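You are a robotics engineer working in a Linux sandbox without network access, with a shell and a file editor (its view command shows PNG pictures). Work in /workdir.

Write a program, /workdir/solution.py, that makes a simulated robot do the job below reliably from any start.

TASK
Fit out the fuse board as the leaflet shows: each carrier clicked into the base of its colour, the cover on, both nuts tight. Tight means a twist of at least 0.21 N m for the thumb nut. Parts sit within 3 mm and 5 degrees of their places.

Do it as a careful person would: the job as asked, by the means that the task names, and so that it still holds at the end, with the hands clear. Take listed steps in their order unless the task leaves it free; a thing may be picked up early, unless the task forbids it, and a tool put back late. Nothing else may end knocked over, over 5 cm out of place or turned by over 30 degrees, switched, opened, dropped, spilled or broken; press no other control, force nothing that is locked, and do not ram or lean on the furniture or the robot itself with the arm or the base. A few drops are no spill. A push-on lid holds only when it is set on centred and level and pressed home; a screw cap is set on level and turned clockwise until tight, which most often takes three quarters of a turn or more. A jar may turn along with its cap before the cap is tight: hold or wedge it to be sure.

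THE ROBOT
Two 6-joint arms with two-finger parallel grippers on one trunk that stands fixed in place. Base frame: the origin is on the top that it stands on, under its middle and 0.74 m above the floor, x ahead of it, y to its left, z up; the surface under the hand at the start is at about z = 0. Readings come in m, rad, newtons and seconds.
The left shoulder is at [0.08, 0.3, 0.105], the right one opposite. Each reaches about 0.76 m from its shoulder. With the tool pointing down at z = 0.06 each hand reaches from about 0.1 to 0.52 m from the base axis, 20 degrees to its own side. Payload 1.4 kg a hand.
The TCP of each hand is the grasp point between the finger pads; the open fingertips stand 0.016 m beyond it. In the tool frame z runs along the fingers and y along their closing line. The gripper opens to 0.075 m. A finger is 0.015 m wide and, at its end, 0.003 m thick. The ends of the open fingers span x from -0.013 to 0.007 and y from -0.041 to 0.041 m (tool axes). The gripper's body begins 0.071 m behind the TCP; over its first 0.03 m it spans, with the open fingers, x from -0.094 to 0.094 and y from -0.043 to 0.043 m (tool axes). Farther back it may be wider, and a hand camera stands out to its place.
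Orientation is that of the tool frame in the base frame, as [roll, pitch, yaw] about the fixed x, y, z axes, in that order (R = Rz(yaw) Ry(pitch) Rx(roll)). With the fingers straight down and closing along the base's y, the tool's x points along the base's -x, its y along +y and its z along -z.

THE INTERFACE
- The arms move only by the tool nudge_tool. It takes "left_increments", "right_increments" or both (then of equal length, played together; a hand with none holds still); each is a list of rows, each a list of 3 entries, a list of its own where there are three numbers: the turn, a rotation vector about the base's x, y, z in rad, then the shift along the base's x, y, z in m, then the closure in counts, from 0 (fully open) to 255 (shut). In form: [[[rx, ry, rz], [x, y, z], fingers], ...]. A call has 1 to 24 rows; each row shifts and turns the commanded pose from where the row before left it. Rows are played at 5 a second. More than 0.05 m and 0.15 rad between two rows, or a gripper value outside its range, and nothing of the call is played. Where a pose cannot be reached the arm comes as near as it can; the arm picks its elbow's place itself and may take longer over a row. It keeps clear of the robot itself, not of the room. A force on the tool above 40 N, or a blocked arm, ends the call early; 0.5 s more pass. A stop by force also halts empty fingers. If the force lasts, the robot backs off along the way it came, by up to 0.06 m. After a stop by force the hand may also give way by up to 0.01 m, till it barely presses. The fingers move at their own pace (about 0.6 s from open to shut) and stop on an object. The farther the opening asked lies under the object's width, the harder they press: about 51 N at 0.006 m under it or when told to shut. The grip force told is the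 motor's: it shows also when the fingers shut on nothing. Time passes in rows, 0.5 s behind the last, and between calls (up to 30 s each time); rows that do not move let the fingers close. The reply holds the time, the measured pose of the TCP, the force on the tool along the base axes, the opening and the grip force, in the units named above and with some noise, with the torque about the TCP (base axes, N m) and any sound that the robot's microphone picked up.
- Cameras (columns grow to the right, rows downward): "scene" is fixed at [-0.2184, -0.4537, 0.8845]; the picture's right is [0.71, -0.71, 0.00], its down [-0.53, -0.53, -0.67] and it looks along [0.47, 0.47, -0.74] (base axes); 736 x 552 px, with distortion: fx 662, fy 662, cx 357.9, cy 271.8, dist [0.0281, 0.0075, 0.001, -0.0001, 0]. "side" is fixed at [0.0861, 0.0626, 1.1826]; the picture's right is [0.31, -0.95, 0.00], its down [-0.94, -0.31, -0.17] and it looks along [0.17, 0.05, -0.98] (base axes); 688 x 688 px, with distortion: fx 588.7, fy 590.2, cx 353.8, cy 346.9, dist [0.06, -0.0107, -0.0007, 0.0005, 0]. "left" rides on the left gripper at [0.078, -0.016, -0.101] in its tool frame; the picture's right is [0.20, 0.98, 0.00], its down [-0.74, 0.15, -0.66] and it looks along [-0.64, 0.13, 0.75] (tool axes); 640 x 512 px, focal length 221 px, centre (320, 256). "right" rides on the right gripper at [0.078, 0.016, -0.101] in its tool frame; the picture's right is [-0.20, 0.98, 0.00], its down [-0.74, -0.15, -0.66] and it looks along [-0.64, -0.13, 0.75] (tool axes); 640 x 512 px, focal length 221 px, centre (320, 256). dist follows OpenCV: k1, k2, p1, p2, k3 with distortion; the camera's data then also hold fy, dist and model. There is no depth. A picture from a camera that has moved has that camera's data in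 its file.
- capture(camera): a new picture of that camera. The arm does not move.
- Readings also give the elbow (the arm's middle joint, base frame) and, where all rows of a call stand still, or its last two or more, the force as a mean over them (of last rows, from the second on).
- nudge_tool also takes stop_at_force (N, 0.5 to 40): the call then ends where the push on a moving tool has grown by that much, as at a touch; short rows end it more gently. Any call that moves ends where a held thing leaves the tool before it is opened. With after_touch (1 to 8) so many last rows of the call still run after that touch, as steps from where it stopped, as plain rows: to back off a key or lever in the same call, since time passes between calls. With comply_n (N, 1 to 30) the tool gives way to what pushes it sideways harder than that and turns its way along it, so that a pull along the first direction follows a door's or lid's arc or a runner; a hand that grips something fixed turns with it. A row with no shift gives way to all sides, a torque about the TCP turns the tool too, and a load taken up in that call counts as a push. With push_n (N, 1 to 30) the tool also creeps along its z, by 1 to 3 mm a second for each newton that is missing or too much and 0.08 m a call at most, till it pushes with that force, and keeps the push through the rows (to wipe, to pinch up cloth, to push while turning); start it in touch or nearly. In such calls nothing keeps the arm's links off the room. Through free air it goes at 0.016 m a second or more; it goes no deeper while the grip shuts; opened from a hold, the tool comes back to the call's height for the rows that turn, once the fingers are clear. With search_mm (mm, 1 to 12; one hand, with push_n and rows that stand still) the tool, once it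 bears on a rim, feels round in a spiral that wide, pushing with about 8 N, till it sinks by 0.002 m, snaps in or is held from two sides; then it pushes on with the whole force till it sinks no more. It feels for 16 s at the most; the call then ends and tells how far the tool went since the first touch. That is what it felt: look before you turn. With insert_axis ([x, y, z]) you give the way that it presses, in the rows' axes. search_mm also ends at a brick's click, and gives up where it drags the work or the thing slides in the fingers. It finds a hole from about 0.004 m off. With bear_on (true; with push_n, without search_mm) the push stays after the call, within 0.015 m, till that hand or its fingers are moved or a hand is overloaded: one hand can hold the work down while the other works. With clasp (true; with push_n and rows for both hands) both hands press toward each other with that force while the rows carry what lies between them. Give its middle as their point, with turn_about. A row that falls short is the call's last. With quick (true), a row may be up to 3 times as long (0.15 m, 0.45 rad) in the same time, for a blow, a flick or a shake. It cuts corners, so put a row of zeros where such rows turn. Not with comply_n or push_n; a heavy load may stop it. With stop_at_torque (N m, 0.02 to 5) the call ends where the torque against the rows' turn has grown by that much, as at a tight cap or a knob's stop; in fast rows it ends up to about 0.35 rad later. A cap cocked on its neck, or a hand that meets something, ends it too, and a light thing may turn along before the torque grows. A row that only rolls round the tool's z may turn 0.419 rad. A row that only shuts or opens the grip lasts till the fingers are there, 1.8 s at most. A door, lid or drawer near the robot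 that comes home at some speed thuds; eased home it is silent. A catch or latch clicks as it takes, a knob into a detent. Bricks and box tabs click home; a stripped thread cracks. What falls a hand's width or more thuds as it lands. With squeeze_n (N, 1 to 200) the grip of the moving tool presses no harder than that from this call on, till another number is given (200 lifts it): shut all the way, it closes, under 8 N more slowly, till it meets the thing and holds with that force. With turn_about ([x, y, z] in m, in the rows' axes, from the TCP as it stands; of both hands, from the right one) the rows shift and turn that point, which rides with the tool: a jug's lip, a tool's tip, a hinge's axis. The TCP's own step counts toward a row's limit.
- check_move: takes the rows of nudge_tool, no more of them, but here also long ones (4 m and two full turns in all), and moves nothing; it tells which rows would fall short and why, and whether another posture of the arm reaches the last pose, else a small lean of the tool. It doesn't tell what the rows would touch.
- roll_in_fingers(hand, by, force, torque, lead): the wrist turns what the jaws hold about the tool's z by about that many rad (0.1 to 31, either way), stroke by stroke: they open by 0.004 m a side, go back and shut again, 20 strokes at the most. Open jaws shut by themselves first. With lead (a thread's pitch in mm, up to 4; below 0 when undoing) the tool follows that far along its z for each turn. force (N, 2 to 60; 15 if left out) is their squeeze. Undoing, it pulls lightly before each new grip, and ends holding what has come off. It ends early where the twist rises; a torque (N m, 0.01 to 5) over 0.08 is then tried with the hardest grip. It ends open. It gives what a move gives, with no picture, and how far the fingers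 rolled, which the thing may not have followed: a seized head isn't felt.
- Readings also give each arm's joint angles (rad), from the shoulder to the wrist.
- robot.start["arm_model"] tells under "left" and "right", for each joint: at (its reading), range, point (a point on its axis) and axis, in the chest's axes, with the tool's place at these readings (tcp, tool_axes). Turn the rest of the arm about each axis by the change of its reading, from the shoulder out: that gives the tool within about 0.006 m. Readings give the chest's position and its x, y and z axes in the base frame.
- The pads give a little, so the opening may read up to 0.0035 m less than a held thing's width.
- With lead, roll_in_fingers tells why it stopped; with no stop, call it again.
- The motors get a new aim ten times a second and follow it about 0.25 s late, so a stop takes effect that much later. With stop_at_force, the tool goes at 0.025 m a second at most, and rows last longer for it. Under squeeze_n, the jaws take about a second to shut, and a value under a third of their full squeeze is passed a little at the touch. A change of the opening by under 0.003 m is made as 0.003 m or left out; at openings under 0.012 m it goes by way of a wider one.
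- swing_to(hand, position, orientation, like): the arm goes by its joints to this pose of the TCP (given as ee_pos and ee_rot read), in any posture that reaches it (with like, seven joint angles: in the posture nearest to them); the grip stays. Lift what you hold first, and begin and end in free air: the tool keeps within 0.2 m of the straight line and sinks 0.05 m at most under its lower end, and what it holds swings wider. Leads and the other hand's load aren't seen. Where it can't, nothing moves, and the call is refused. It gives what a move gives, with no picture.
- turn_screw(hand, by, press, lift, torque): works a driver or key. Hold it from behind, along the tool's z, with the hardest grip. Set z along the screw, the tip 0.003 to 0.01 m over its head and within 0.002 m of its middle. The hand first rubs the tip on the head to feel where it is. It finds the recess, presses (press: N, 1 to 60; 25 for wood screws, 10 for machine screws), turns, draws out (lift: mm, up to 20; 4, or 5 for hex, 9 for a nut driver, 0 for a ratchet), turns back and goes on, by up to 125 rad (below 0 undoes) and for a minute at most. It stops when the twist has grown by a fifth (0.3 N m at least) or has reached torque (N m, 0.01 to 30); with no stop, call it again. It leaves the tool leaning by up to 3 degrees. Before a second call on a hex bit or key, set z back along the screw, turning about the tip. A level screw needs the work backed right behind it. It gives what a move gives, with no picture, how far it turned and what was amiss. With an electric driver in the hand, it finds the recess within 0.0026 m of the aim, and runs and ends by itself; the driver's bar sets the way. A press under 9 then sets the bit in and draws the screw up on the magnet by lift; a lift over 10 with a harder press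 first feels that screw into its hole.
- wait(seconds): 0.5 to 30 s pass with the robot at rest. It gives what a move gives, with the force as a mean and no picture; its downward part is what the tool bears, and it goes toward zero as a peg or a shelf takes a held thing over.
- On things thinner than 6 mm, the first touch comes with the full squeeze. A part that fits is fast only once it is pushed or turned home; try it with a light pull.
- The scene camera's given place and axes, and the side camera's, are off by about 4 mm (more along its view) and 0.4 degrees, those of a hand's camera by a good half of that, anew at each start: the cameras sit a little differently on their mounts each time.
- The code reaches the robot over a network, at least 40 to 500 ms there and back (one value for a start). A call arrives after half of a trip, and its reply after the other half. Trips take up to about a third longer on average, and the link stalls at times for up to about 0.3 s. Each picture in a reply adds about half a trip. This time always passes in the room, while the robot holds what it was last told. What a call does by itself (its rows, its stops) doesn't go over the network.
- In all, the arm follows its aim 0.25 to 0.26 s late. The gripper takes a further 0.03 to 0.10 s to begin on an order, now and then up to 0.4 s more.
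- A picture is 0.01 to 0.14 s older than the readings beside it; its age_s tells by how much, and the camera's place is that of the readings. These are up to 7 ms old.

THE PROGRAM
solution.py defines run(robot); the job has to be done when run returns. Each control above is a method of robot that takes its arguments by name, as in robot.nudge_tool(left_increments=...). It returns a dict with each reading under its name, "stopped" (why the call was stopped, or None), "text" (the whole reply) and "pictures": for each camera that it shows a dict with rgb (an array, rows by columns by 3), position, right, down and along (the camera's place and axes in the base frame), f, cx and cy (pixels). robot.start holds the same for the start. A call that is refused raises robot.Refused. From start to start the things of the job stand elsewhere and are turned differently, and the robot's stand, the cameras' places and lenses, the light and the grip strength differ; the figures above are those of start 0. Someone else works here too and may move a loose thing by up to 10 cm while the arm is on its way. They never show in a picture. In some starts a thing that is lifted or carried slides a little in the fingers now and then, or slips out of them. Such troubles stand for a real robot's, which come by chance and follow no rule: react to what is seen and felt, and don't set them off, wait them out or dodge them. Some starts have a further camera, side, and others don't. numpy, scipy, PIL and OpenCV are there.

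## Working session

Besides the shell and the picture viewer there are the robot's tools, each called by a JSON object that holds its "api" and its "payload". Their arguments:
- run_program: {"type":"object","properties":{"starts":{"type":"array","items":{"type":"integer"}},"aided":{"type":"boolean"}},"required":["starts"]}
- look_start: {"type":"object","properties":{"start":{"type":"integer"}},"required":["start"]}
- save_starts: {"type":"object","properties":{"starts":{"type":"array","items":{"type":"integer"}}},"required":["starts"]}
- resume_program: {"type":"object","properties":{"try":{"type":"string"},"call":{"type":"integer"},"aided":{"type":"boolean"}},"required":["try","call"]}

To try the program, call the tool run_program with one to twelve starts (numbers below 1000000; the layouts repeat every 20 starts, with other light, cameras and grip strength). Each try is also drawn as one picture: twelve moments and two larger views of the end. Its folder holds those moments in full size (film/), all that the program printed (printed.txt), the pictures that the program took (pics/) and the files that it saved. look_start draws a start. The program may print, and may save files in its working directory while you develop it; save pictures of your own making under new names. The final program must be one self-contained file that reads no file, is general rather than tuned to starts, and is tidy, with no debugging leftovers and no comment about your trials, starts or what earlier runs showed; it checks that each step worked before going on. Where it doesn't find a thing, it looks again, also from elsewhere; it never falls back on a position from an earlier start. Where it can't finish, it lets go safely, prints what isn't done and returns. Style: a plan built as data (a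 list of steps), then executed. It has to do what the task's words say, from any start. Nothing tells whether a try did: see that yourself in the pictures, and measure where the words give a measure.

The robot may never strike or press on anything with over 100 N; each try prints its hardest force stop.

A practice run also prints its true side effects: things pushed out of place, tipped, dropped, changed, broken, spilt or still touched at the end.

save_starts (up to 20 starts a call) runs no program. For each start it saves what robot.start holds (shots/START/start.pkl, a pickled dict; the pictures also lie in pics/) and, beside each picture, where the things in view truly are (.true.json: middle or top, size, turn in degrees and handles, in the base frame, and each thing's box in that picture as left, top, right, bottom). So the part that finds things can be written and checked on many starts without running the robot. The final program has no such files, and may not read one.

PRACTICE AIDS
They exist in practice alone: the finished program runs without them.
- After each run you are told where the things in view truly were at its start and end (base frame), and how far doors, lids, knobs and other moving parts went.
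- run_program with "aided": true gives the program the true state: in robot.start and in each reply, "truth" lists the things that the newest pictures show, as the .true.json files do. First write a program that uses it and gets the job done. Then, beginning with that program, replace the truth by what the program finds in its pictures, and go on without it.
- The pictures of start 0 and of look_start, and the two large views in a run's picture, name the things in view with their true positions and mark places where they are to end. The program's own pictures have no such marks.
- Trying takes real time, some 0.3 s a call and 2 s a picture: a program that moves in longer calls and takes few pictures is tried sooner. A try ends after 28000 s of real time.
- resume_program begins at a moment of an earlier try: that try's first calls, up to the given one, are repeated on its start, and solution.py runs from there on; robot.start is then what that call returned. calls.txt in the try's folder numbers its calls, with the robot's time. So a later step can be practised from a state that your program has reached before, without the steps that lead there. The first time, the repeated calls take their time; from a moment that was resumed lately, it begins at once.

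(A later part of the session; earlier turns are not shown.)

```bash
cd /workdir/dev && cat src/j_planning.py src/k_handling.py
```

```text
# ---------------------------------------------------------------------------- choosing grips

@dataclass(eq=False)
class Grip:
    """A way to hold a thing, in the thing's frame: the tool's pose over one of its faces.

    In a final grip the thing can be fitted; one that passes on leaves room for the other hand's final grip.
    """
    face: np.ndarray
    pitch: float
    tool: np.ndarray
    depth: float
    width: float
    final: bool
    passes_on: bool

    @property
    def up(self):
        return self.face[:3, 2]


def grips_over(face, top, depth, width, final=True, passes_on=False):
    """Grips at all pitches. A face has z outward and y along the closing line; the fingertips reach so deep under its top."""
    for pitch in np.arange(-36, 61, 6) * DEG:
        tool = tool_down(0, pitch)
        pad, *tips = put(tool, [PAD, (-FINGER_FRONT, 0, 0.016), (FINGER_FRONT, 0, 0.016)])
        tool = face @ shift(-pad[0], 0, top - depth - min(tip[2] for tip in tips)) @ tool
        yield Grip(face, pitch, tool, depth, width, final, passes_on)


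def block_grips(size, depth_from_top):
    """By the sides, by the ends or, with a finger between a carrier's blades, by the top and the bottom."""
    for face in twist(np.c_[np.zeros((24, 3)), Rotation.create_group('O').as_rotvec()]).round():
        _, width, height = abs(size @ face[:3, :3])
        from_top, (by_ends, by_sides, _) = face[2, 2] == 1, face[:3, 1] != 0
        if by_ends or by_sides:
            yield from grips_over(face, height / 2, depth_from_top if from_top else 0.0175, width,
                                  from_top and by_sides, by_ends and not from_top)
        elif face[1, 2]:
            for depth in (0.014, 0.009):
                yield from (grip for grip in grips_over(face, height / 2, depth, width, False) if grip.pitch >= 0)


HALF_TURNS = turn('z', np.array([0, np.pi]))
ALL_ROUND = turn('z', np.arange(0, 360, 15) * DEG)
GRIPS = {
    BASE: list(block_grips(BASE_SIZE, 0.012)),
    CARRIER: list(block_grips(CARRIER_SIZE, 0.0175)),
    NUT: [grip for face in ALL_ROUND for grip in grips_over(face, NUT_HEIGHT / 2, 0.0125, 2 * NUT_RADIUS)],
    COVER: [grip for face in HALF_TURNS @ turn('z', np.pi / 2) for grip in grips_over(face, HANDLE[2][1], 0.014, 2 * HANDLE[0][1])],
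}


@dataclass
class Pick:
    """How to take a thing, and how easy that is: 1 with room and reach to spare, 0 with none."""
    ease: float
    arm: Arm = None
    grip: Grip = None
    opening: float = None


@dataclass
class HandOver:
    """Where and how the other hand takes the thing over."""
    pose: np.ndarray
    taker: Arm
    grip: Grip
    opening: float


def way_in(tool, up, rises=(0.005, 0.017, 0.03, 0.03, 0.025), backs=(0, 0, 0, 0.02, 0.05)):
    """The tool's poses on its way to a grip, from just short of it out to where the hand first looks."""
    lifts = along(np.array(rises)[:, None] * np.array(up)[..., None, :])
    return lifts @ tool[..., None, :, :] @ shift(z=-np.array(backs))


def way_down(tool, height):
    """The tool's poses on the way down to where it sets a thing, from just short of that up to this height."""
    return way_in(tool, (0, 0, 1), np.linspace(0.005, height, 3), (0, 0, 0))


class Planner:
    """Finds how a thing can get to its place: in one grip, by way of the other hand, or laid down on the way."""
    SPARE_ROOM = 0.008
    SPARE_SLACK = 0.2
    GOOD = 0.5
    LEAST = 0.1

    def __init__(self, world, thing, step=None, mishaps=()):
        self.world, self.thing, self.step, self.mishaps = world, thing, step, mishaps
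        self.grips = GRIPS[thing.kind]
        self.solids = {arm: world.obstacles(arm, [thing], world.other(arm).parked) for arm in world.arms}
        for name in ('final_ease', 'onward', 'ease_from_spot'):
            setattr(self, name, functools.cache(getattr(self, name)))

    def reach(self, arm, paths):
        """The readings along paths of tool poses, and how easily the arm reaches them."""
        q = self.world.calibration.readings_for(arm.side, paths)
        return q, np.minimum(slack(q).min(-1) / self.SPARE_SLACK, 1)

    def space(self, arm, q, opening, spare=SPARE_ROOM):
        return ramp(self.world.room(arm, q, self.solids[arm], opening).min(), -0.003, spare)

    def opening_for(self, arm, q, grip):
        """The ease of taking a thing along these readings, and the opening that is best for it."""
        best = -np.inf, None
        for opening in np.minimum(grip.width + np.array([0.022, 0.016, 0.011]), FULL_OPENING):
            ease = min((opening - grip.width) / 0.018, 1)
            if ease > best[0]:
                best = max(best, (min(ease, self.space(arm, q, opening)), opening), key=first)
        return best

    def fitting_eases(self, arm, tool, width):
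        """For each of the ways round that the thing may sit, how easily an arm fits it with its tool so on it."""
        q, reach = self.reach(arm, way_down(self.step.places(self.world) @ tool, self.step.hover))
        return np.array([min(ease, self.space(arm, path, width + 0.004, spare=0.004)) if ease > 0 else 0
                         for path, ease in zip(q, reach)])

    def final_ease(self, arm, pitch):
        """How easily an arm fits the thing, held at this pitch; it sees best at a moderate one."""
        grip = next(grip for grip in self.grips if grip.final and grip.pitch == pitch)
        return self.fitting_eases(arm, grip.tool, grip.width).max() * (1 - 0.5 * abs(pitch - 20 * DEG))

    def onward(self, arm, grip):
        """How easily the thing gets to its place from this grip, and the hand-over that it takes for that."""
        best = self.final_ease(arm, grip.pitch) if grip.final else 0, None
        if grip.passes_on:
            taker = self.world.other(arm)
            finals = [(self.final_ease(taker, final.pitch), final) for final in self.grips if final.final]
            for ease, final in sorted(finals, key=first, reverse=True)[:8]:
                if ease > best[0] + 0.1:
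                    meeting_ease, hand_over = self.meeting(arm, grip, taker, final)
                    best = max(best, (0.95 * min(ease, meeting_ease), hand_over), key=first)
        return best

    def meeting(self, giver, given, taker, taken):
        """The best place in the air for one hand to take the thing from the other."""
        opening, coming = taken.width + 0.022, way_in(taken.tool, taken.up)
        leaving = given.tool @ shift(z=-np.array([0, 0.015, 0.03, 0.05]))
        apart = min(clearance(put_balls(poses, hand_balls(arm.side, round(width / MM))),
                              moved(tool, join(hand_solids(other_width), wrist_solids(-arm.side)))).min()
                    for arm, poses, width, tool, other_width in ((taker, coming, opening, given.tool, given.width),
                                                                 (giver, leaving, given.width, taken.tool, taken.width)))
        best, random, count = (0, None), np.random.default_rng(0), 3000
        if apart < 0.003:
            return best
        spots = along(random.uniform((0.2, -0.15, 0.07), (0.42, 0.15, 0.25), (count, 3)))
        yaw, pitch, roll = random.uniform((-40, -30, -60), (130, 80, 60), (count, 3)).T * DEG
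        poses = spots @ tool_down(-taker.side * yaw, pitch) @ turn('x', roll) @ inv(taken.tool)
        slacks = np.minimum(slack(joints_for(giver.side, poses @ given.tool)), slack(joints_for(taker.side, poses @ taken.tool)))
        for pose in poses[np.argsort(poses[:, 2, 3] - np.minimum(slacks, 0.3) - poses[:, 0, 3] / 2)[:24]]:
            (giving, reach), (taking, reach_too) = self.reach(giver, pose @ leaving), self.reach(taker, pose @ coming)
            ease = min(reach, reach_too, apart / self.SPARE_ROOM)
            for arm, q, other, other_q in ((giver, giving, taker, taking[0]), (taker, taking, giver, giving[0])):
                if ease > best[0] + 0.05:
                    solids = join(self.world.scenery(arm, [self.thing]), other.solids(other_q)[:3])
                    ease = min(ease, ramp(self.world.room(arm, q, solids, opening).min(), 0.015, 0.035))
            if ease > best[0] + 0.05:
                best = ease, HandOver(pose, taker, taken, opening)
        return best

    def best_pick(self, pose, onward):
        """The easiest way to take the thing from this pose and to go on with it."""
        grips, offers = [grip for grip in self.grips if pose[2, :3] @ grip.up > 0.6], []
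        paths = pose @ way_in(np.array([grip.tool for grip in grips]), [grip.up for grip in grips])
        for arm in self.world.arms:
            for grip, path, q, reach in zip(grips, paths, *self.reach(arm, paths)):
                tried = sum(who is arm and np.less(gap(tool, path[0]), (0.04, 0.25)).all() for who, tool in self.mishaps)
                liking = 0.5 ** tried * (1 - 0.2 * abs(grip.pitch - 15 * DEG)) * ramp(grip.depth, 0.005, 0.012)
                offers.append((reach, liking, arm, grip, q))
        best = Pick(0)
        for reach, liking, arm, grip, q in sorted(offers, key=lambda offer: -offer[0] * offer[1]):
            needed = (best.ease + 0.04) / liking
            if reach > needed and (onward != self.onward or grip.final or grip.passes_on):
                space, opening = self.opening_for(arm, q, grip)
                if space > needed:
                    rest, _ = onward(arm, grip)
                    if rest > needed:
                        best = Pick(liking * min(reach, space, rest), arm, grip, opening)
        return best

    def spots(self):
        """Free places on the bench where the thing could lie, and a bound on how easy it is to go on from each."""
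        thing, world, count = self.thing, self.world, 1200
        rests = QUARTER_TURNS if thing.is_block else np.eye(4)[None]
        rests = shift(z=-put(rests, thing.kind.points)[..., 2].min(1)) @ rests
        x, y, yaw = world.random.uniform((0.12, -0.45, -np.pi), (0.42, 0.45, np.pi), (count, 3)).T
        poses = shift(x, y) @ turn('z', yaw) @ rests[np.arange(count) % len(rests)]
        solids = join(world.scenery(world.arms[0], [thing]), foot_solids(1))
        free = distances(put(poses, thing.kind.points[::4]), solids).min(1)
        poses, bound = poses[free > 0.015], ramp(free, 0, 0.04)[free > 0.015]
        if self.step:
            reach = np.zeros(len(poses))
            for arm, grip in itertools.product(world.arms, self.grips[::2]):
                if grip.final and self.onward(arm, grip)[0] > self.LEAST or grip.passes_on and abs(grip.pitch) < 0.3 and any(
                        self.final_ease(world.other(arm), other.pitch) > self.LEAST for other in self.grips if other.final):
                    slacks = slack(joints_for(arm.side, poses @ along(0.03 * grip.up) @ grip.tool)) / 0.3
                    reach = np.maximum(reach, np.minimum(slacks, 1 if grip.final else 0.8) * (poses[:, 2, :3] @ grip.up > 0.6))
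            bound = np.minimum(bound, reach)
        on_blades = (poses[:, 2, 2] > 0.7) & (thing.kind is CARRIER)
        return poses, np.where(on_blades, 0.3, 1) * bound * (1 - 0.5 * norm(poses[:, :2, 3] - (0.28, world.board[1, 3] / 2), axis=1))

    def ease_from_spot(self, k):
        return self.best_pick(self.spots[0][k], self.onward).ease if self.step else 1

    def laying(self, arm, grip):
        """The best place for an arm to lay the thing down from this grip, and how easy that is."""
        (poses, bound), best, tool = self.spots, (0, None), grip.tool
        q, reach = self.reach(arm, way_down(poses @ tool, 0.04))
        bound = np.minimum(bound, reach) * ((poses @ tool)[:, 2, 2] < -0.45)
        for k in np.argsort(-bound)[:12]:
            if bound[k] > best[0] + 0.15:
                ease = min(bound[k], self.space(arm, q[k], grip.width + 0.012))
                if ease > best[0] + 0.15:
                    best = max(best, (min(ease, self.ease_from_spot(k)), poses[k]), key=first)
        return best

    def rather(self, ease_by_laying, ease):
        """Whether the way by a place on the bench is worth its while."""
        return ease_by_laying > ease + 0.2 or ease < self.LEAST

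    def pick(self):
        """The best way for the thing; with no step, the best way to lay it elsewhere."""
        best = self.best_pick(self.thing.pose, self.onward) if self.step else Pick(0)
        if best.ease < self.GOOD:
            other = self.best_pick(self.thing.pose, self.laying)
            if self.rather(other.ease, best.ease):
                return other
        return best


# ---------------------------------------------------------------------------- taking things and laying them down

class Hands:
    """Takes things, passes them from hand to hand and lays them down."""
    TOUCH = 15

    def __init__(self, world, scout):
        self.world, self.scout = world, scout
        self.mishaps = []

    def readings(self, arm, tool):
        return self.world.calibration.readings_for(arm.side, tool)

    def fetch(self, step):
        """Get the step's thing into a hand that can fit it, and tell which."""
        for _ in range(10):
            arm = next((arm for arm in self.world.arms if arm.load), None)
            if arm is None:
                self.take(step)
            elif self.go_on(arm, step):
                return arm
        raise Trouble('it could not be taken')

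    def take(self, step):
        thing = self.scout.find(step.kind, step.colour)
        pick = Planner(self.world, thing, step, self.mishaps).pick()
        if pick.ease < Planner.LEAST:
            self.make_room(thing)
        else:
            self.pick_up(thing, pick, lambda: self.scout.find(step.kind, step.colour) is thing)

    def go_on(self, arm, step):
        """Tell whether a hand can fit what it holds; if not, pass that on or lay it down."""
        thing, grip = arm.load, replace(arm.held_by, tool=inv(arm.hold))
        planner = Planner(self.world, thing, step if (thing.kind, thing.colour) == (step.kind, step.colour) else None)
        ease, hand_over = planner.onward(arm, grip) if planner.step and arm.tries < 3 else (0, None)
        if ease and not hand_over:
            ease = min(ease, planner.fitting_eases(arm, grip.tool, grip.width).max())
        arm.tries += 1
        if ease < Planner.GOOD:
            other_ease, spot = planner.laying(arm, grip)
            if planner.rather(other_ease, ease):
                self.put_down(arm, spot)
                return False
        if hand_over:
            self.hand_over(arm, hand_over)
        return not hand_over

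    def recover(self):
        """After a trouble: note what has left the fingers, and get the hands clear."""
        for arm in self.world.arms:
            arm.call('wait', seconds=0.5)
            if arm.load and arm.opening < arm.held_by.width - 0.006:
                self.world.lose(arm.load)
                arm.load = None
            with contextlib.suppress(Trouble):
                arm.find_aim()
                if self.world.room(arm, arm.q, self.world.scenery(arm), arm.opening, arm.load_balls()) < 0.012:
                    arm.lift(0.025)

    def make_room(self, thing):
        """There is no way to take a thing: move its nearest neighbour that can be moved, or else look again."""
        near = [(distances(thing.middle, other.solids), other) for other in self.world.things
                if other.loose and other.kind in GRIPS and other is not thing]
        for distance, other in sorted(near, key=first):
            pick = Planner(self.world, other, mishaps=self.mishaps).pick() if distance < 0.07 else Pick(0)
            if pick.ease >= Planner.LEAST:
                return self.pick_up(other, pick)
        self.mishaps.clear()
        self.scout.look_at(thing.middle[None], 0.22, subject=thing)

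    def pick_up(self, thing, pick, still_wanted=lambda: True):
        """Take a thing off the bench, unless a close look shows that the plan was wrong."""
        arm, grip, planned = pick.arm, pick.grip, (thing.kind, thing.pose)
        way = way_in(grip.tool, grip.up)
        self.mishaps.append((arm, thing.pose @ way[0]))
        self.scout.bring(arm, self.readings(arm, thing.pose @ way[-1]))
        arm.grip(pick.opening)
        self.scout.inspect(arm, thing)
        planner = Planner(self.world, thing)
        q, reach = planner.reach(arm, thing.pose @ way)
        space, opening = planner.opening_for(arm, q, grip) if reach > 0 else (0, None)
        if still_wanted() and thing.kind is planned[0] and gap(planned[1], thing.pose)[1] < 0.4 and space > pick.ease / 3:
            arm.grip(opening)
            self.close_in(arm, thing, grip)
            arm.lift(0.03)
            self.scout.measure_hold(arm, self.scout.glance(arm))
        self.mishaps.pop()

    def close_in(self, arm, thing, grip):
        """From where the hand first looks, bring the fingers round a thing and shut them."""
        arm.move(thing.pose @ along(0.028 * grip.up) @ grip.tool, pace=0.012)
        hand = arm.pose
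        view = self.scout.glance(arm)
        thing.pose = arm.pose @ inv(hand) @ thing.pose
        if not self.scout.locate(view, thing, self.scout.hiding(arm, thing)):
            if thing.loose:
                self.world.lose(thing)
            raise Trouble(f'the {thing} is not where it was')
        start, goal = thing.pose @ along(0.024 * grip.up) @ grip.tool, thing.pose @ grip.tool
        arm.settle(start, 1.5 * MM, 2)
        try:
            arm.move(goal, pace=0.006, stop_at_force=self.TOUCH)
            arm.settle(goal, 1.5 * MM, 2)
            if gap(arm.pose, goal)[0] > 0.006:
                raise Trouble(f'the fingers do not get round the {thing}')
            arm.grip(0)
            if abs(arm.opening + 0.001 - grip.width) > 0.004:
                arm.grip(min(grip.width + 0.012, FULL_OPENING))
                raise Trouble(f'the fingers did not shut on the {thing}')
        except Trouble:
            arm.find_aim()
            arm.move(start, pace=0.008)
            raise
        arm.load, arm.hold, arm.held_by, thing.loose = thing, inv(arm.pose) @ thing.pose, grip, False
        arm.tries = 0

    def hand_over(self, giver, plan):
        world, thing, taker, grip = self.world, giver.load, plan.taker, plan.grip
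        self.scout.bring(giver, self.readings(giver, plan.pose @ inv(giver.hold)))
        self.scout.measure_hold(giver, self.scout.glance(giver))
        giver.settle(plan.pose @ inv(giver.hold), 3 * MM, 1)
        taker.grip(plan.opening)
        world.travel(taker, self.readings(taker, thing.pose @ way_in(grip.tool, grip.up)[-1]))
        view = self.scout.glance(taker)
        if not self.scout.locate(view, thing, self.scout.hiding(taker, thing), 6, 2.5):
            raise Trouble(f'the {thing} is not seen in the other hand')
        self.close_in(taker, thing, grip)
        self.let_go(giver, 0.02)
        giver.move(giver.pose @ shift(z=-0.05), pace=0.012)
        self.scout.measure_hold(taker, self.scout.glance(taker))

    def let_go(self, arm, by):
        width, arm.load = arm.held_by.width, None
        arm.grip(min(width + by, FULL_OPENING))

    def put_down(self, arm, pose=None):
        """Lay the load down on the bench, at this pose or else at any free one."""
        thing = arm.load
        if pose is None:
            _, pose = Planner(self.world, thing).laying(arm, replace(arm.held_by, tool=inv(arm.hold)))
        if pose is None:
            raise Trouble(f'there is no place for the {thing}')
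        self.scout.bring(arm, self.readings(arm, shift(z=0.04) @ pose @ inv(arm.hold)))
        with contextlib.suppress(Trouble):
            self.scout.measure_hold(arm, self.scout.glance(arm))
        arm.follow(arm.straight_to(shift(z=-0.002) @ pose @ inv(arm.hold), 0.006), stop_at_force=self.TOUCH)
        arm.find_aim()
        self.let_go(arm, 0.012)
        thing.pose, thing.loose, thing.clarity = pose, True, 1.0
        arm.lift(0.04)
```

```bash
cd /workdir/dev && cat src/l_fitting.py src/m_plan.py src/n_run.py src/f_arm.py src/e_calibration.py
```

```text
# ---------------------------------------------------------------------------- fitting things to the board

@dataclass
class Entry:
    """How a thing is worked into its place, one corner first; the corner's y is toward the middle of the board.

    A move gives that corner's offset from its own place (mm), the thing's tilt toward the corner, along x and
    along y (degrees), the push toward the corner (N) and a number of rows. The first move is in free air; if it is
    the only one, the robot feels for the way in by itself. The thing is in once it is less than `sunk` over its
    place; else it is tried again, at the next of the shifts (mm).
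    """
    corner: tuple
    moves: list
    sunk: float
    shifts: list


class Fitter:
    """Sets held things into their places on the board."""

    def __init__(self, world, scout, hands):
        self.world, self.scout, self.hands = world, scout, hands

    def tool_for(self, arm, place, height=0.0):
        """The tool's pose with its load this high over a place on the board."""
        return self.world.board @ shift(z=height) @ place @ inv(arm.hold)

    def sight(self, arm):
        """One picture gives both the board and the load."""
        self.scout.measure_hold(arm, self.scout.glance(arm))

    def offset(self, thing, place):
        """How far a thing is from a place on the board: across, above, and by which angle."""
        off = inv(self.world.board @ place) @ thing.pose
        return norm(off[:2, 3]), off[2, 3], gap(np.eye(4), off)[1]

    def hover(self, arm, step):
        """Bring the load over its place, the way round that suits the arm, and tell that place."""
        eases = Planner(self.world, arm.load, step).fitting_eases(arm, inv(arm.hold), arm.held_by.width)
        if eases.max() < Planner.LEAST:
            raise Trouble('it cannot be fitted as it is held')
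        place = step.place @ step.turns[eases.argmax()]
        self.scout.bring(arm, self.hands.readings(arm, self.tool_for(arm, place, step.hover)))
        self.sight(arm)
        return place

    def line_up(self, arm, place):
        """Hold the load at this place, in free air."""
        arm.settle(self.tool_for(arm, place, 0.003), 2 * MM, 2)
        self.sight(arm)
        arm.settle(self.tool_for(arm, place))

    def work_in(self, arm, place, entry):
        corner = np.multiply(entry.corner, (1, -np.sign(place[1, 3]) or 1, 1))
        toward, stages, board = np.copysign(1, corner), [], self.world.board
        for offset, tilts, push, rows in entry.moves:
            point = place[:3, 3] + corner + toward * offset * MM
            tilt = turn('y', toward[0] * tilts[0] * DEG) @ turn('x', -toward[1] * tilts[1] * DEG)
            pose = along(point) @ tilt @ along(-corner - place[:3, 3]) @ place
            if rows:
                at = point if any(tilts) else put(pose, corner * (0, 0, 1))
                stages.append((self.tool_for(arm, pose), board[:3, :3] @ (toward * push), put(board, at), rows))
            else:
                self.line_up(arm, pose)
        if not stages:
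            arm.send([arm.aim] * 2, push_n=5, search_mm=4, insert_axis=[0, 0, -1])
        elif not arm.press(stages):
            raise Trouble('the hand was stopped')

    def enter(self, step):
        """Get the step's thing well into its place; tell the hand that holds it, and the place."""
        arm = self.hands.fetch(step)
        place = self.hover(arm, step)
        for x, y in step.entry.shifts:
            self.work_in(arm, shift(x * MM, y * MM) @ place, step.entry)
            if self.offset(arm.load, place)[1] < step.entry.sunk:
                return arm, place
            arm.relax()
            arm.lift(0.008)
        raise Trouble('it does not go in')

    def push_down(self, arm, place, force):
        """Push the load home where it is, and ease off again."""
        tool = shift(z=-self.offset(arm.load, place)[1]) @ arm.pose
        point = arm.load.pose[:3, 3]
        arm.press([(tool, (0, 0, -push), point, rows) for push, rows in ((force, 5), (force, 2), (2, 4))])

    def leave(self, arm, step, place):
        """Let go of the load and rise."""
        thing = arm.load
        arm.relax()
        self.hands.let_go(arm, 0.005)
        thing.pose, self.world.fitted[step] = self.world.board @ place, (arm, thing, place)
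        arm.lift(0.03)

    def confirm(self, step):
        """See that a thing sits where it was left; if no look bears that out, the step is to be done again."""
        arm, thing, place = self.world.fitted[step]
        for again in range(4):
            view = self.scout.look_at(thing.middle[None], 0.17, [arm], thing) if again else self.scout.glance(arm)
            thing.pose = self.world.board @ place
            seen = self.scout.locate(view, thing, self.scout.hiding(arm, thing), 2, 2)
            across, above, angle = self.offset(thing, place)
            if seen and across < 0.005 and above < (0.006 if step.entry else 0.0035) and angle < 5 * DEG:
                thing.pose = self.world.board @ place
                return
        del self.world.fitted[step]
        thing.loose = step.entry is not None
        raise Trouble('it does not sit right')

    def seat(self, step):
        arm, place = self.enter(step)
        self.leave(arm, step, place)

    def click(self, step):
        arm, place = self.enter(step)
        arm.heard = ''
        for force in (22, 26, 30):
            if 'snap' not in arm.heard:
                self.push_down(arm, place, force)
        if 'snap' not in arm.heard:
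            raise Trouble('it does not click')
        self.leave(arm, step, place)

    def widest_stroke(self, nut, step):
        """The arm that turns a nut farthest in one stroke, its tool's pose on the nut, and the angle to either side."""
        planner, offers = Planner(self.world, nut, step), []
        for arm, grip in itertools.product(self.world.arms, planner.grips):
            if grip.face[0, 0] == 1 and grip.pitch > 0:
                eases = planner.fitting_eases(arm, grip.tool, grip.width + 0.01)
                for count in range(1, 5):
                    least = np.min([np.roll(eases, k) for k in range(-count, count + 1)], 0)
                    merit = min(least.max(), 0.5) * count + 0.1 * least.max() - abs(grip.pitch - 24 * DEG)
                    offers.append((merit, arm, step.turns[least.argmax()] @ grip.tool, count * 2 * np.pi / len(eases)))
        return max(offers, key=first)[1:]

    def tighten(self, step):
        """Turn a nut down stroke by stroke: briskly till it resists, then slowly till it has twice stood the full twist."""
        world, width = self.world, 2 * NUT_RADIUS
        nut = min(world.things, key=lambda thing: gap(thing.pose, world.board @ step.place)[0])
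        arm, tool, sweep = self.widest_stroke(nut, step)

        def pose_at(angle):
            return world.board @ step.place @ shift(z=0.0015) @ turn('z', angle) @ tool

        def arc(start, end, pace):
            return self.hands.readings(arm, pose_at(np.linspace(start, end, int(abs(end - start) / pace) + 2)[1:]))

        self.scout.bring(arm, self.hands.readings(arm, shift(z=0.03) @ pose_at(0)))
        arm.grip(width + 0.014)
        self.scout.glance(arm)
        arm.move(pose_at(0), pace=0.006, stop_at_force=self.hands.TOUCH)
        angle, stops, strokes = 0, 0, [(8 * DEG, 0.15), (2.5 * DEG, 0.26), (2.5 * DEG, 0.26)]
        for _ in range(70):
            pace, torque = strokes[stops]
            arm.run_free(arc(angle, sweep, 8 * DEG))
            arm.grip(0)
            gripped = abs(arm.opening + 0.001 - width) < 0.004
            stopped = gripped and not arm.follow(arc(sweep, max(-sweep, sweep - 22 * pace), pace), stop_at_torque=torque)
            angle, stops = heading(arm.pose @ inv(pose_at(0))), stops + 1 if stopped else 0
            arm.grip(width + 0.014)
            arm.find_aim()
            if not gripped or stops == len(strokes):
                break
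        if stops == len(strokes):
            world.fitted[step] = arm, nut, step.place
        arm.lift(0.03)
        if step not in world.fitted:
            raise Trouble('it does not get tight')


# ---------------------------------------------------------------------------- the plan

@dataclass(eq=False)
class Step:
    """A thing, its place on the board and how it is fitted; how high it hovers first, and the ways round it may sit."""
    name: str
    kind: Kind
    colour: str
    place: np.ndarray
    entry: Entry
    action: callable
    hover: float
    turns: np.ndarray = field(default_factory=lambda: HALF_TURNS)

    def places(self, world):
        return world.board @ self.place @ self.turns


BASE_Z = 0.044
CARRIER_Z = BASE_Z + (BASE_SIZE[2] + CARRIER_SIZE[2]) / 2
COVER_Z = 0.0425
NUT_Z = COVER_Z + HOOD[2][1] + NUT_HEIGHT / 2
THREAD = 0.0055

INTO_POCKET = Entry(BASE_SIZE / 2 * (-1, 1, -1), [
    ((-3.5, -3.5, -13), (8, 8), (0, 0, 0), 0),
    ((-3.5, -3.5, -6), (8, 8), (0, 0, 1.5), 3),
    ((0, 0, -7), (8, 8), (4, 4, 2), 4),
    ((0, 0, -4), (8, 0), (3, 3, 4), 4),
    ((0, 0, -1), (0, 0), (3, 1, 5), 4),
    ((0, 0, 0), (0, 0), (0, 0, 10), 3),
    ((0, 0, 0), (0, 0), (0, 0, 3), 2),
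], 0.003, [(0, 0), (2, 0), (-2, 0), (0, 0)])

INTO_SLOTS = Entry((0, BLADE_SIZE[1] / 2, -CARRIER_SIZE[2] / 2 - BLADE_SIZE[2]), [
    ((0, -2.5, -17), (0, 8), (0, 0, 0), 0),
    ((0, -2.5, -10), (0, 8), (0, 0, 2), 3),
    ((0, 0, -9), (0, 8), (0, 2.5, 3), 3),
    ((0, 0, -7), (0, 0), (0, 1.5, 5), 3),
    ((0, 0, -6), (0, 0), (0, 0, 6), 1),
], 0.0105, [(0, 0), (-1.5, 0), (1.5, 0), (0, 0), (-3, 0), (3, 0)])

OVER_STUDS = Entry((0, HOLE_X, -1e-6), [
    ((0, 0, -25), (0, 0), (0, 0, 0), 0),
], 0.004, [(0, 0), (0, 0), (2, 0), (-2, 0), (0, 2), (0, -2)])

ONTO_STUD = Entry((0, 0, -NUT_HEIGHT / 2), [
    ((0, 0, -16), (0, 0), (0, 0, 0), 0),
], 0.008, [(0, 0), (0, 0), (-2, 0), (2, 0), (0, 2), (0, -2)])

PLAN = [
    *[Step(f'the {colour} base', BASE, colour, shift(0, pocket_y(colour), BASE_Z), INTO_POCKET, Fitter.seat, 0.035)
      for colour in COLOURS],
    *[Step(f'the {colour} carrier', CARRIER, colour, shift(0, pocket_y(colour), CARRIER_Z), INTO_SLOTS, Fitter.click, 0.04)
      for colour in COLOURS],
    Step('the cover', COVER, 'cream', shift(STUDS[0][0, 3], 0, COVER_Z) @ turn('z', np.pi / 2), OVER_STUDS, Fitter.seat, 0.078),
    *[Step(f'the {side} nut', NUT, 'brass', stud @ shift(z=NUT_Z + THREAD), ONTO_STUD, Fitter.seat, 0.03, ALL_ROUND)
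      for side, stud in zip(SIDES, STUDS)],
    *[Step(f'tightening the {side} nut', NUT, 'brass', stud @ shift(z=NUT_Z), None, Fitter.tighten, 0.03, ALL_ROUND)
      for side, stud in zip(SIDES, STUDS)],
]


# ---------------------------------------------------------------------------- doing the job

class Job:
    ATTEMPTS = 10

    def __init__(self, world):
        self.world, self.scout = world, Scout(world)
        self.hands = Hands(world, self.scout)
        self.fitter = Fitter(world, self.scout, self.hands)

    def attempt(self, name, action, *arguments):
        """Do something, again and again if it goes wrong; tells whether it was done."""
        for _ in range(self.ATTEMPTS):
            try:
                action(*arguments)
                return True
            except (Trouble, self.world.robot.Refused) as trouble:
                print(f'{name}: {trouble}')
                self.hands.recover()
        return False

    def look_over(self):
        self.scout.lock_on()
        self.scout.survey()
        if not self.world.is_complete():
            self.scout.survey(self.world.is_complete)

    def fit(self, step):
        if step not in self.world.fitted:
            step.action(self.fitter, step)
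        self.fitter.confirm(step)

    def stand_back(self):
        for arm in self.world.arms:
            if arm.load:
                self.hands.put_down(arm)
            self.scout.park(arm)


def run(robot):
    job, left = Job(World(robot)), list(PLAN)
    if job.attempt('looking over the bench', job.look_over):
        while left and job.attempt(left[0].name, job.fit, left[0]):
            left.pop(0)
    job.attempt('standing back', job.stand_back)
    print('Not done: ' + ', '.join(step.name for step in left) if left else 'The fuse board is fitted out.')

# ---------------------------------------------------------------------------- moving an arm

class Trouble(Exception):
    """A step went wrong; it may be tried again."""


def read_pose(reply, name):
    pose = shift(*reply[f'{name}_ee_pos'])
    pose[:3, :3] = Rotation.from_euler('xyz', reply[f'{name}_ee_rot']).as_matrix()
    return pose


class Arm:
    """One arm. Goals are true poses; the aim is what the motors were last told, which friction keeps ahead."""
    BACKLASH = np.array([0.14, 0, 0, 0, 0.08, 0.06]) * DEG
    FRICTION = np.array([0.35, 0.58, 0.52, 0.55, 0.5, 0.36]) * DEG
    STICKING = 0.17 * DEG
    STIFFNESS = np.array([80, 80, 80, 10, 10, 10])

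    def __init__(self, robot, name, calibration):
        self.robot, self.name, self.side, self.calibration = robot, name, SIDES[name], calibration
        self.reply = robot.start
        self.aim, self.aim_known = read_pose(self.reply, name), False
        self.mount = self.find_mount(robot.start['pictures'][name])
        self.q = joints_for(self.side, self.aim)
        self.parked = posture(self.side, -10 * DEG, 0.2, 0.2, 22 * DEG)
        self.told, self.drag, self.bias = np.array([self.q, np.zeros(6)]), np.zeros(6), np.zeros(6)
        self.closure = self.tries = 0
        self.load = self.hold = self.held_by = None
        self.heard = ''

    @property
    def pose(self):
        return self.calibration.hand(self.side, self.q)

    @property
    def opening(self):
        return self.reply[f'{self.name}_width']

    def find_mount(self, picture):
        """The camera's pose on the tool: as it is given, corrected by where the fingers show."""
        given = inv(self.aim) @ camera_pose(picture)
        fingers = fit(View(picture, given), fingers_shape(self.opening), np.eye(4), spread(2.3, 0.25))
        return inv(fingers.pose) @ given if fingers.support > 0.6 else given

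    def solids(self, q=None):
        q = self.q if q is None else q
        offsets, seat = self.calibration.errors(self.side, q)
        return arm_solids(self.side, q + offsets, self.opening, seat)

    def load_balls(self):
        return self.load.kind.balls(self.hold) if self.load else NO_BALLS

    def call(self, control, **arguments):
        self.reply = getattr(self.robot, control)(**arguments)
        self.heard += self.reply['text']
        motors = joints_for(self.side, read_pose(self.reply, self.name))
        self.q = np.clip(self.q, motors - self.BACKLASH, motors + self.BACKLASH)
        self.carry_load()
        return self.reply

    def carry_load(self):
        if self.load:
            self.load.pose = self.pose @ self.hold

    def find_aim(self):
        """After a stop the aim is only roughly known: set it anew, to where the hand is."""
        if not self.aim_known:
            try:
                here = read_pose(self.reply, self.name)
                self.call('swing_to', hand=self.name, position=list(self.reply[f'{self.name}_ee_pos']),
                          orientation=list(self.reply[f'{self.name}_ee_rot']),
                          like=list(self.reply[f'{self.name}_joint angles']))
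                self.aim, self.aim_known = here, True
            except self.robot.Refused:
                pass

    def send(self, aims, **options):
        """Play these aims as rows; tells whether all of them were played."""
        rows, previous = [], self.aim
        for aim in aims:
            step = aim[:3, 3] - previous[:3, 3]
            spin = Rotation.from_matrix(aim[:3, :3] @ previous[:3, :3].T).as_rotvec()
            count = int(max(norm(step) / 0.048, norm(spin) / 0.145)) + 1
            rows += [[list(spin / count), list(step / count), self.closure]] * count
            previous = aim
        for first in range(0, len(rows), 24):
            reply = self.call('nudge_tool', **{f'{self.name}_increments': rows[first:first + 24]}, **options)
            if reply['stopped'] or 'out of reach' in reply['text']:
                self.aim, self.aim_known = read_pose(reply, self.name), False
                return False
        self.aim = previous
        if 'push_n' in options or 'comply_n' in options:
            self.aim, self.aim_known = read_pose(self.reply, self.name), False
        return True

    def follow(self, path, leans=np.zeros((1, 6)), **options):
        """Go through these joint readings, each joint's aim ahead by its friction, and by its lean if it is to push."""
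        if not np.isfinite(path).all():
            raise Trouble('a pose is out of reach')
        aims, self.told = [], np.array([path[-1], leans[-1]])
        for q, step in zip(path + leans, np.diff(path, axis=0, prepend=[self.q])):
            self.drag = np.clip(self.drag + step / self.STICKING, -1, 1)
            aims.append(np.clip(q + self.bias + self.drag * self.FRICTION, LOWEST - 0.1, HIGHEST + 0.02))
        return self.send(tool_pose(self.side, np.array(aims)), **options)

    def straight_to(self, goal, pace):
        """The joint readings on a straight way, by so much a row at the most."""
        distance, angle = gap(self.pose, goal)
        return self.calibration.readings_for(self.side, line(self.pose, goal, int(max(distance, angle / 4) / pace) + 1))

    def run_free(self, path, **options):
        """Follow a path where nothing should be in the way, and learn from where it ends."""
        if self.follow(path, **options):
            self.bias = np.clip(self.bias + 0.2 * (path[-1] - self.q), -DEG, DEG)
        elif self.reply['stopped'] or gap(*tool_pose(self.side, np.array([path[-1], self.q])))[0] > 0.008:
            raise Trouble(f'the {self.name} hand was stopped')
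        else:
            self.find_aim()

    def move(self, goal, pace=0.02, **options):
        self.run_free(self.straight_to(goal, pace), **options)

    def glide(self, goal):
        """Go to these joint readings by the joints, easing off and in."""
        tips = tool_pose(self.side, np.linspace(self.q, goal, 9))
        distance, angle = (steps.sum() for steps in gap(tips[:-1], tips[1:]))
        count = min(int(max(distance / 0.03, angle / 0.09, abs(goal - self.q).max() / 0.09)) + 2, 48)
        shares = (1 - np.cos(np.arange(1, count + 1) * np.pi / count)) / 2
        self.bias *= 0.3
        self.run_free(self.q + shares[:, None] * (goal - self.q))

    def lift(self, height):
        """Go straight up, as far as that is within reach."""
        path = self.straight_to(shift(z=height) @ self.pose, 0.008)
        self.run_free(np.r_[[self.q], path[slack(path) > -0.02]])

    def settle(self, goal, within=1.2 * MM, tries=3):
        for _ in range(tries):
            distance, angle = gap(self.pose, goal)
            if distance < within and angle < 8 * within:
                break
            self.move(goal, pace=0.008)

    def press(self, stages, **options):
        """Use the soft joints as a spring. A stage is a pose, the force to push with, its point, and so many rows."""
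        rows = [self.told]
        for goal, force, point, count in stages:
            q = self.calibration.readings_for(self.side, goal)
            links = link_poses(self.side, q)
            lean = joint_torques(links, put(links[-1] @ inv(goal), point), force) / self.STIFFNESS
            rows += list(np.linspace(rows[-1], (q, lean), count + 1)[1:])
        return self.follow(*np.swapaxes(rows[1:], 0, 1), **options)

    def relax(self):
        """Stop pushing, and stay."""
        self.find_aim()
        self.drag *= 0
        self.follow(np.array([self.q]))

    def grip(self, opening, force=None):
        """Open to this width or, with a force, close on what lies between the fingers."""
        self.closure = int(np.clip(round(255 * (1 - opening / FULL_OPENING)), 0, 255))
        self.send([self.aim], squeeze_n=force or 200)

    def view_from(self, pose, opening, picture=None):
        """What the hand's camera takes in with the tool at this pose."""
        own_solids = moved(inv(self.mount), grown(hand_solids(opening), 2 * MM))
        return View(picture or self.robot.start['pictures'][self.name], pose @ self.mount, own_solids)

    def picture(self):
        return self.view_from(self.pose, self.opening, self.robot.capture(camera=self.name)['pictures'][self.name])


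# ---------------------------------------------------------------------------- where the hands truly are

class Calibration:
    """A Kalman filter on the board's place and on how far each hand lies from its readings.

    The board is the landmark. An arm has lasting errors (joint zeros, sag under its weight, the tool's
    seat) and passing ones (joints, tool) that fade as it moves on.
    """
    ARM = np.r_[[1.4 * DEG] * 6, [0.15 * DEG] * 4, [2.5 * MM] * 3, [0.5 * DEG] * 3,
                [0.2 * DEG] * 6, [0.6 * MM] * 3, [0.1 * DEG] * 3]
    PASSING = np.arange(len(ARM)) >= 16
    FADING_TRAVEL = 0.8
    NUDGE = 1e-6

    def __init__(self):
        self.board_guess = None
        self.prior = np.r_[25 * MM, 25 * MM, 3 * DEG, self.ARM, self.ARM]
        self.state = np.zeros(len(self.prior))
        self.covariance = np.diag(self.prior ** 2)
        self.rows = {side: 3 + k * len(self.ARM) + np.arange(len(self.ARM)) for k, side in enumerate((1, -1))}
        self.posture = {1: np.zeros(6), -1: np.zeros(6)}

    def board(self, state=None):
        x, y, yaw = (self.state if state is None else state)[..., :3].T
        return self.board_guess @ shift(x, y) @ turn('z', yaw)

    def fading(self, side, q):
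        travel = norm(q - self.posture[side], axis=-1, keepdims=True)
        return np.where(self.PASSING, np.exp(-travel / self.FADING_TRAVEL), 1)

    def errors(self, side, q, state=None):
        """What the true joint angles have beyond these readings, and the tool's pose on its seat."""
        errors = (self.state if state is None else state)[..., self.rows[side]] * self.fading(side, q)
        zeros, sag, seat, joints, tool = np.split(errors, (6, 10, 16, 22), -1)
        bent = (sag + 0.12 * DEG) @ np.eye(6)[1:5] * (weight_torques(side, q) - (0, 6, 5, 0, 0, 0))
        return zeros + bent + joints, twist(seat + tool)

    def hand(self, side, q, state=None):
        """The true pose of the tool at these joint readings."""
        offsets, seat = self.errors(side, q, state)
        return tool_pose(side, q + offsets) @ seat

    def readings_for(self, side, goal):
        """The joint readings at which the tool truly has this pose; NaN where there are none."""
        q = joints_for(side, goal)
        for _ in range(3):
            offsets, seat = self.errors(side, np.where(np.isfinite(q), q, self.posture[side]))
            q = joints_for(side, goal @ inv(seat)) - offsets
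        return q

    def arrive(self, side, q):
        kept = np.ones(len(self.state))
        kept[self.rows[side]] = self.fading(side, q)
        self.state = self.state * kept
        self.covariance = self.covariance * np.outer(kept, kept) + np.diag(self.prior ** 2 * (1 - kept ** 2))
        self.posture[side] = q

    def nudged(self):
        """The state with each entry in turn a little greater, for finding slopes."""
        return self.state + self.NUDGE * np.eye(len(self.state))

    def correct(self, slopes, weight, pull):
        """Take in a measurement that has these slopes, given as its normal equations."""
        gain = self.covariance @ slopes.T @ inv(np.eye(len(pull)) + weight @ slopes @ self.covariance @ slopes.T)
        self.state = self.state + gain @ pull
        self.covariance = self.covariance - gain @ weight @ slopes @ self.covariance
        self.covariance = (self.covariance + self.covariance.T) / 2

    def learn_level(self, side, q, point):
        """A point that was seen here may lie on the bench; if that is likely, correct the filter by it."""
        seen, noise = put(inv(self.hand(side, q)), point), 2 * MM
        slopes = (put(self.hand(side, q, self.nudged()), seen)[None, :, 2] - point[2]) / self.NUDGE
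        if point[2] ** 2 < 2.5 ** 2 * (slopes @ self.covariance @ slopes.T + noise ** 2):
            self.correct(slopes, np.eye(1) / noise ** 2, -point[2:] / noise ** 2)

    def learn(self, side, q, view, shape, solids):
        """Find the board in a hand's picture and correct the filter; tells whether it was found."""
        self.arrive(side, q)
        board, hand = self.board(), self.hand(side, q)
        mount = inv(hand) @ view.pose
        slopes = untwist(inv(board) @ hand @ inv(self.hand(side, q, self.nudged())) @ self.board(self.nudged())).T / self.NUDGE
        expected = slopes @ self.covariance @ slopes.T
        for widened in (1.5, 1.0, 2.5):
            found = fit(view, shape, board, widened * np.linalg.cholesky(expected), solids)
            if found.count < 100:
                return False
            if found.support > 0.68:
                break
        else:
            return False
        self.correct(slopes, found.weight, found.weight @ untwist(inv(board) @ found.pose) + found.pull)
        view.pose = self.hand(side, q) @ mount
        return True
```

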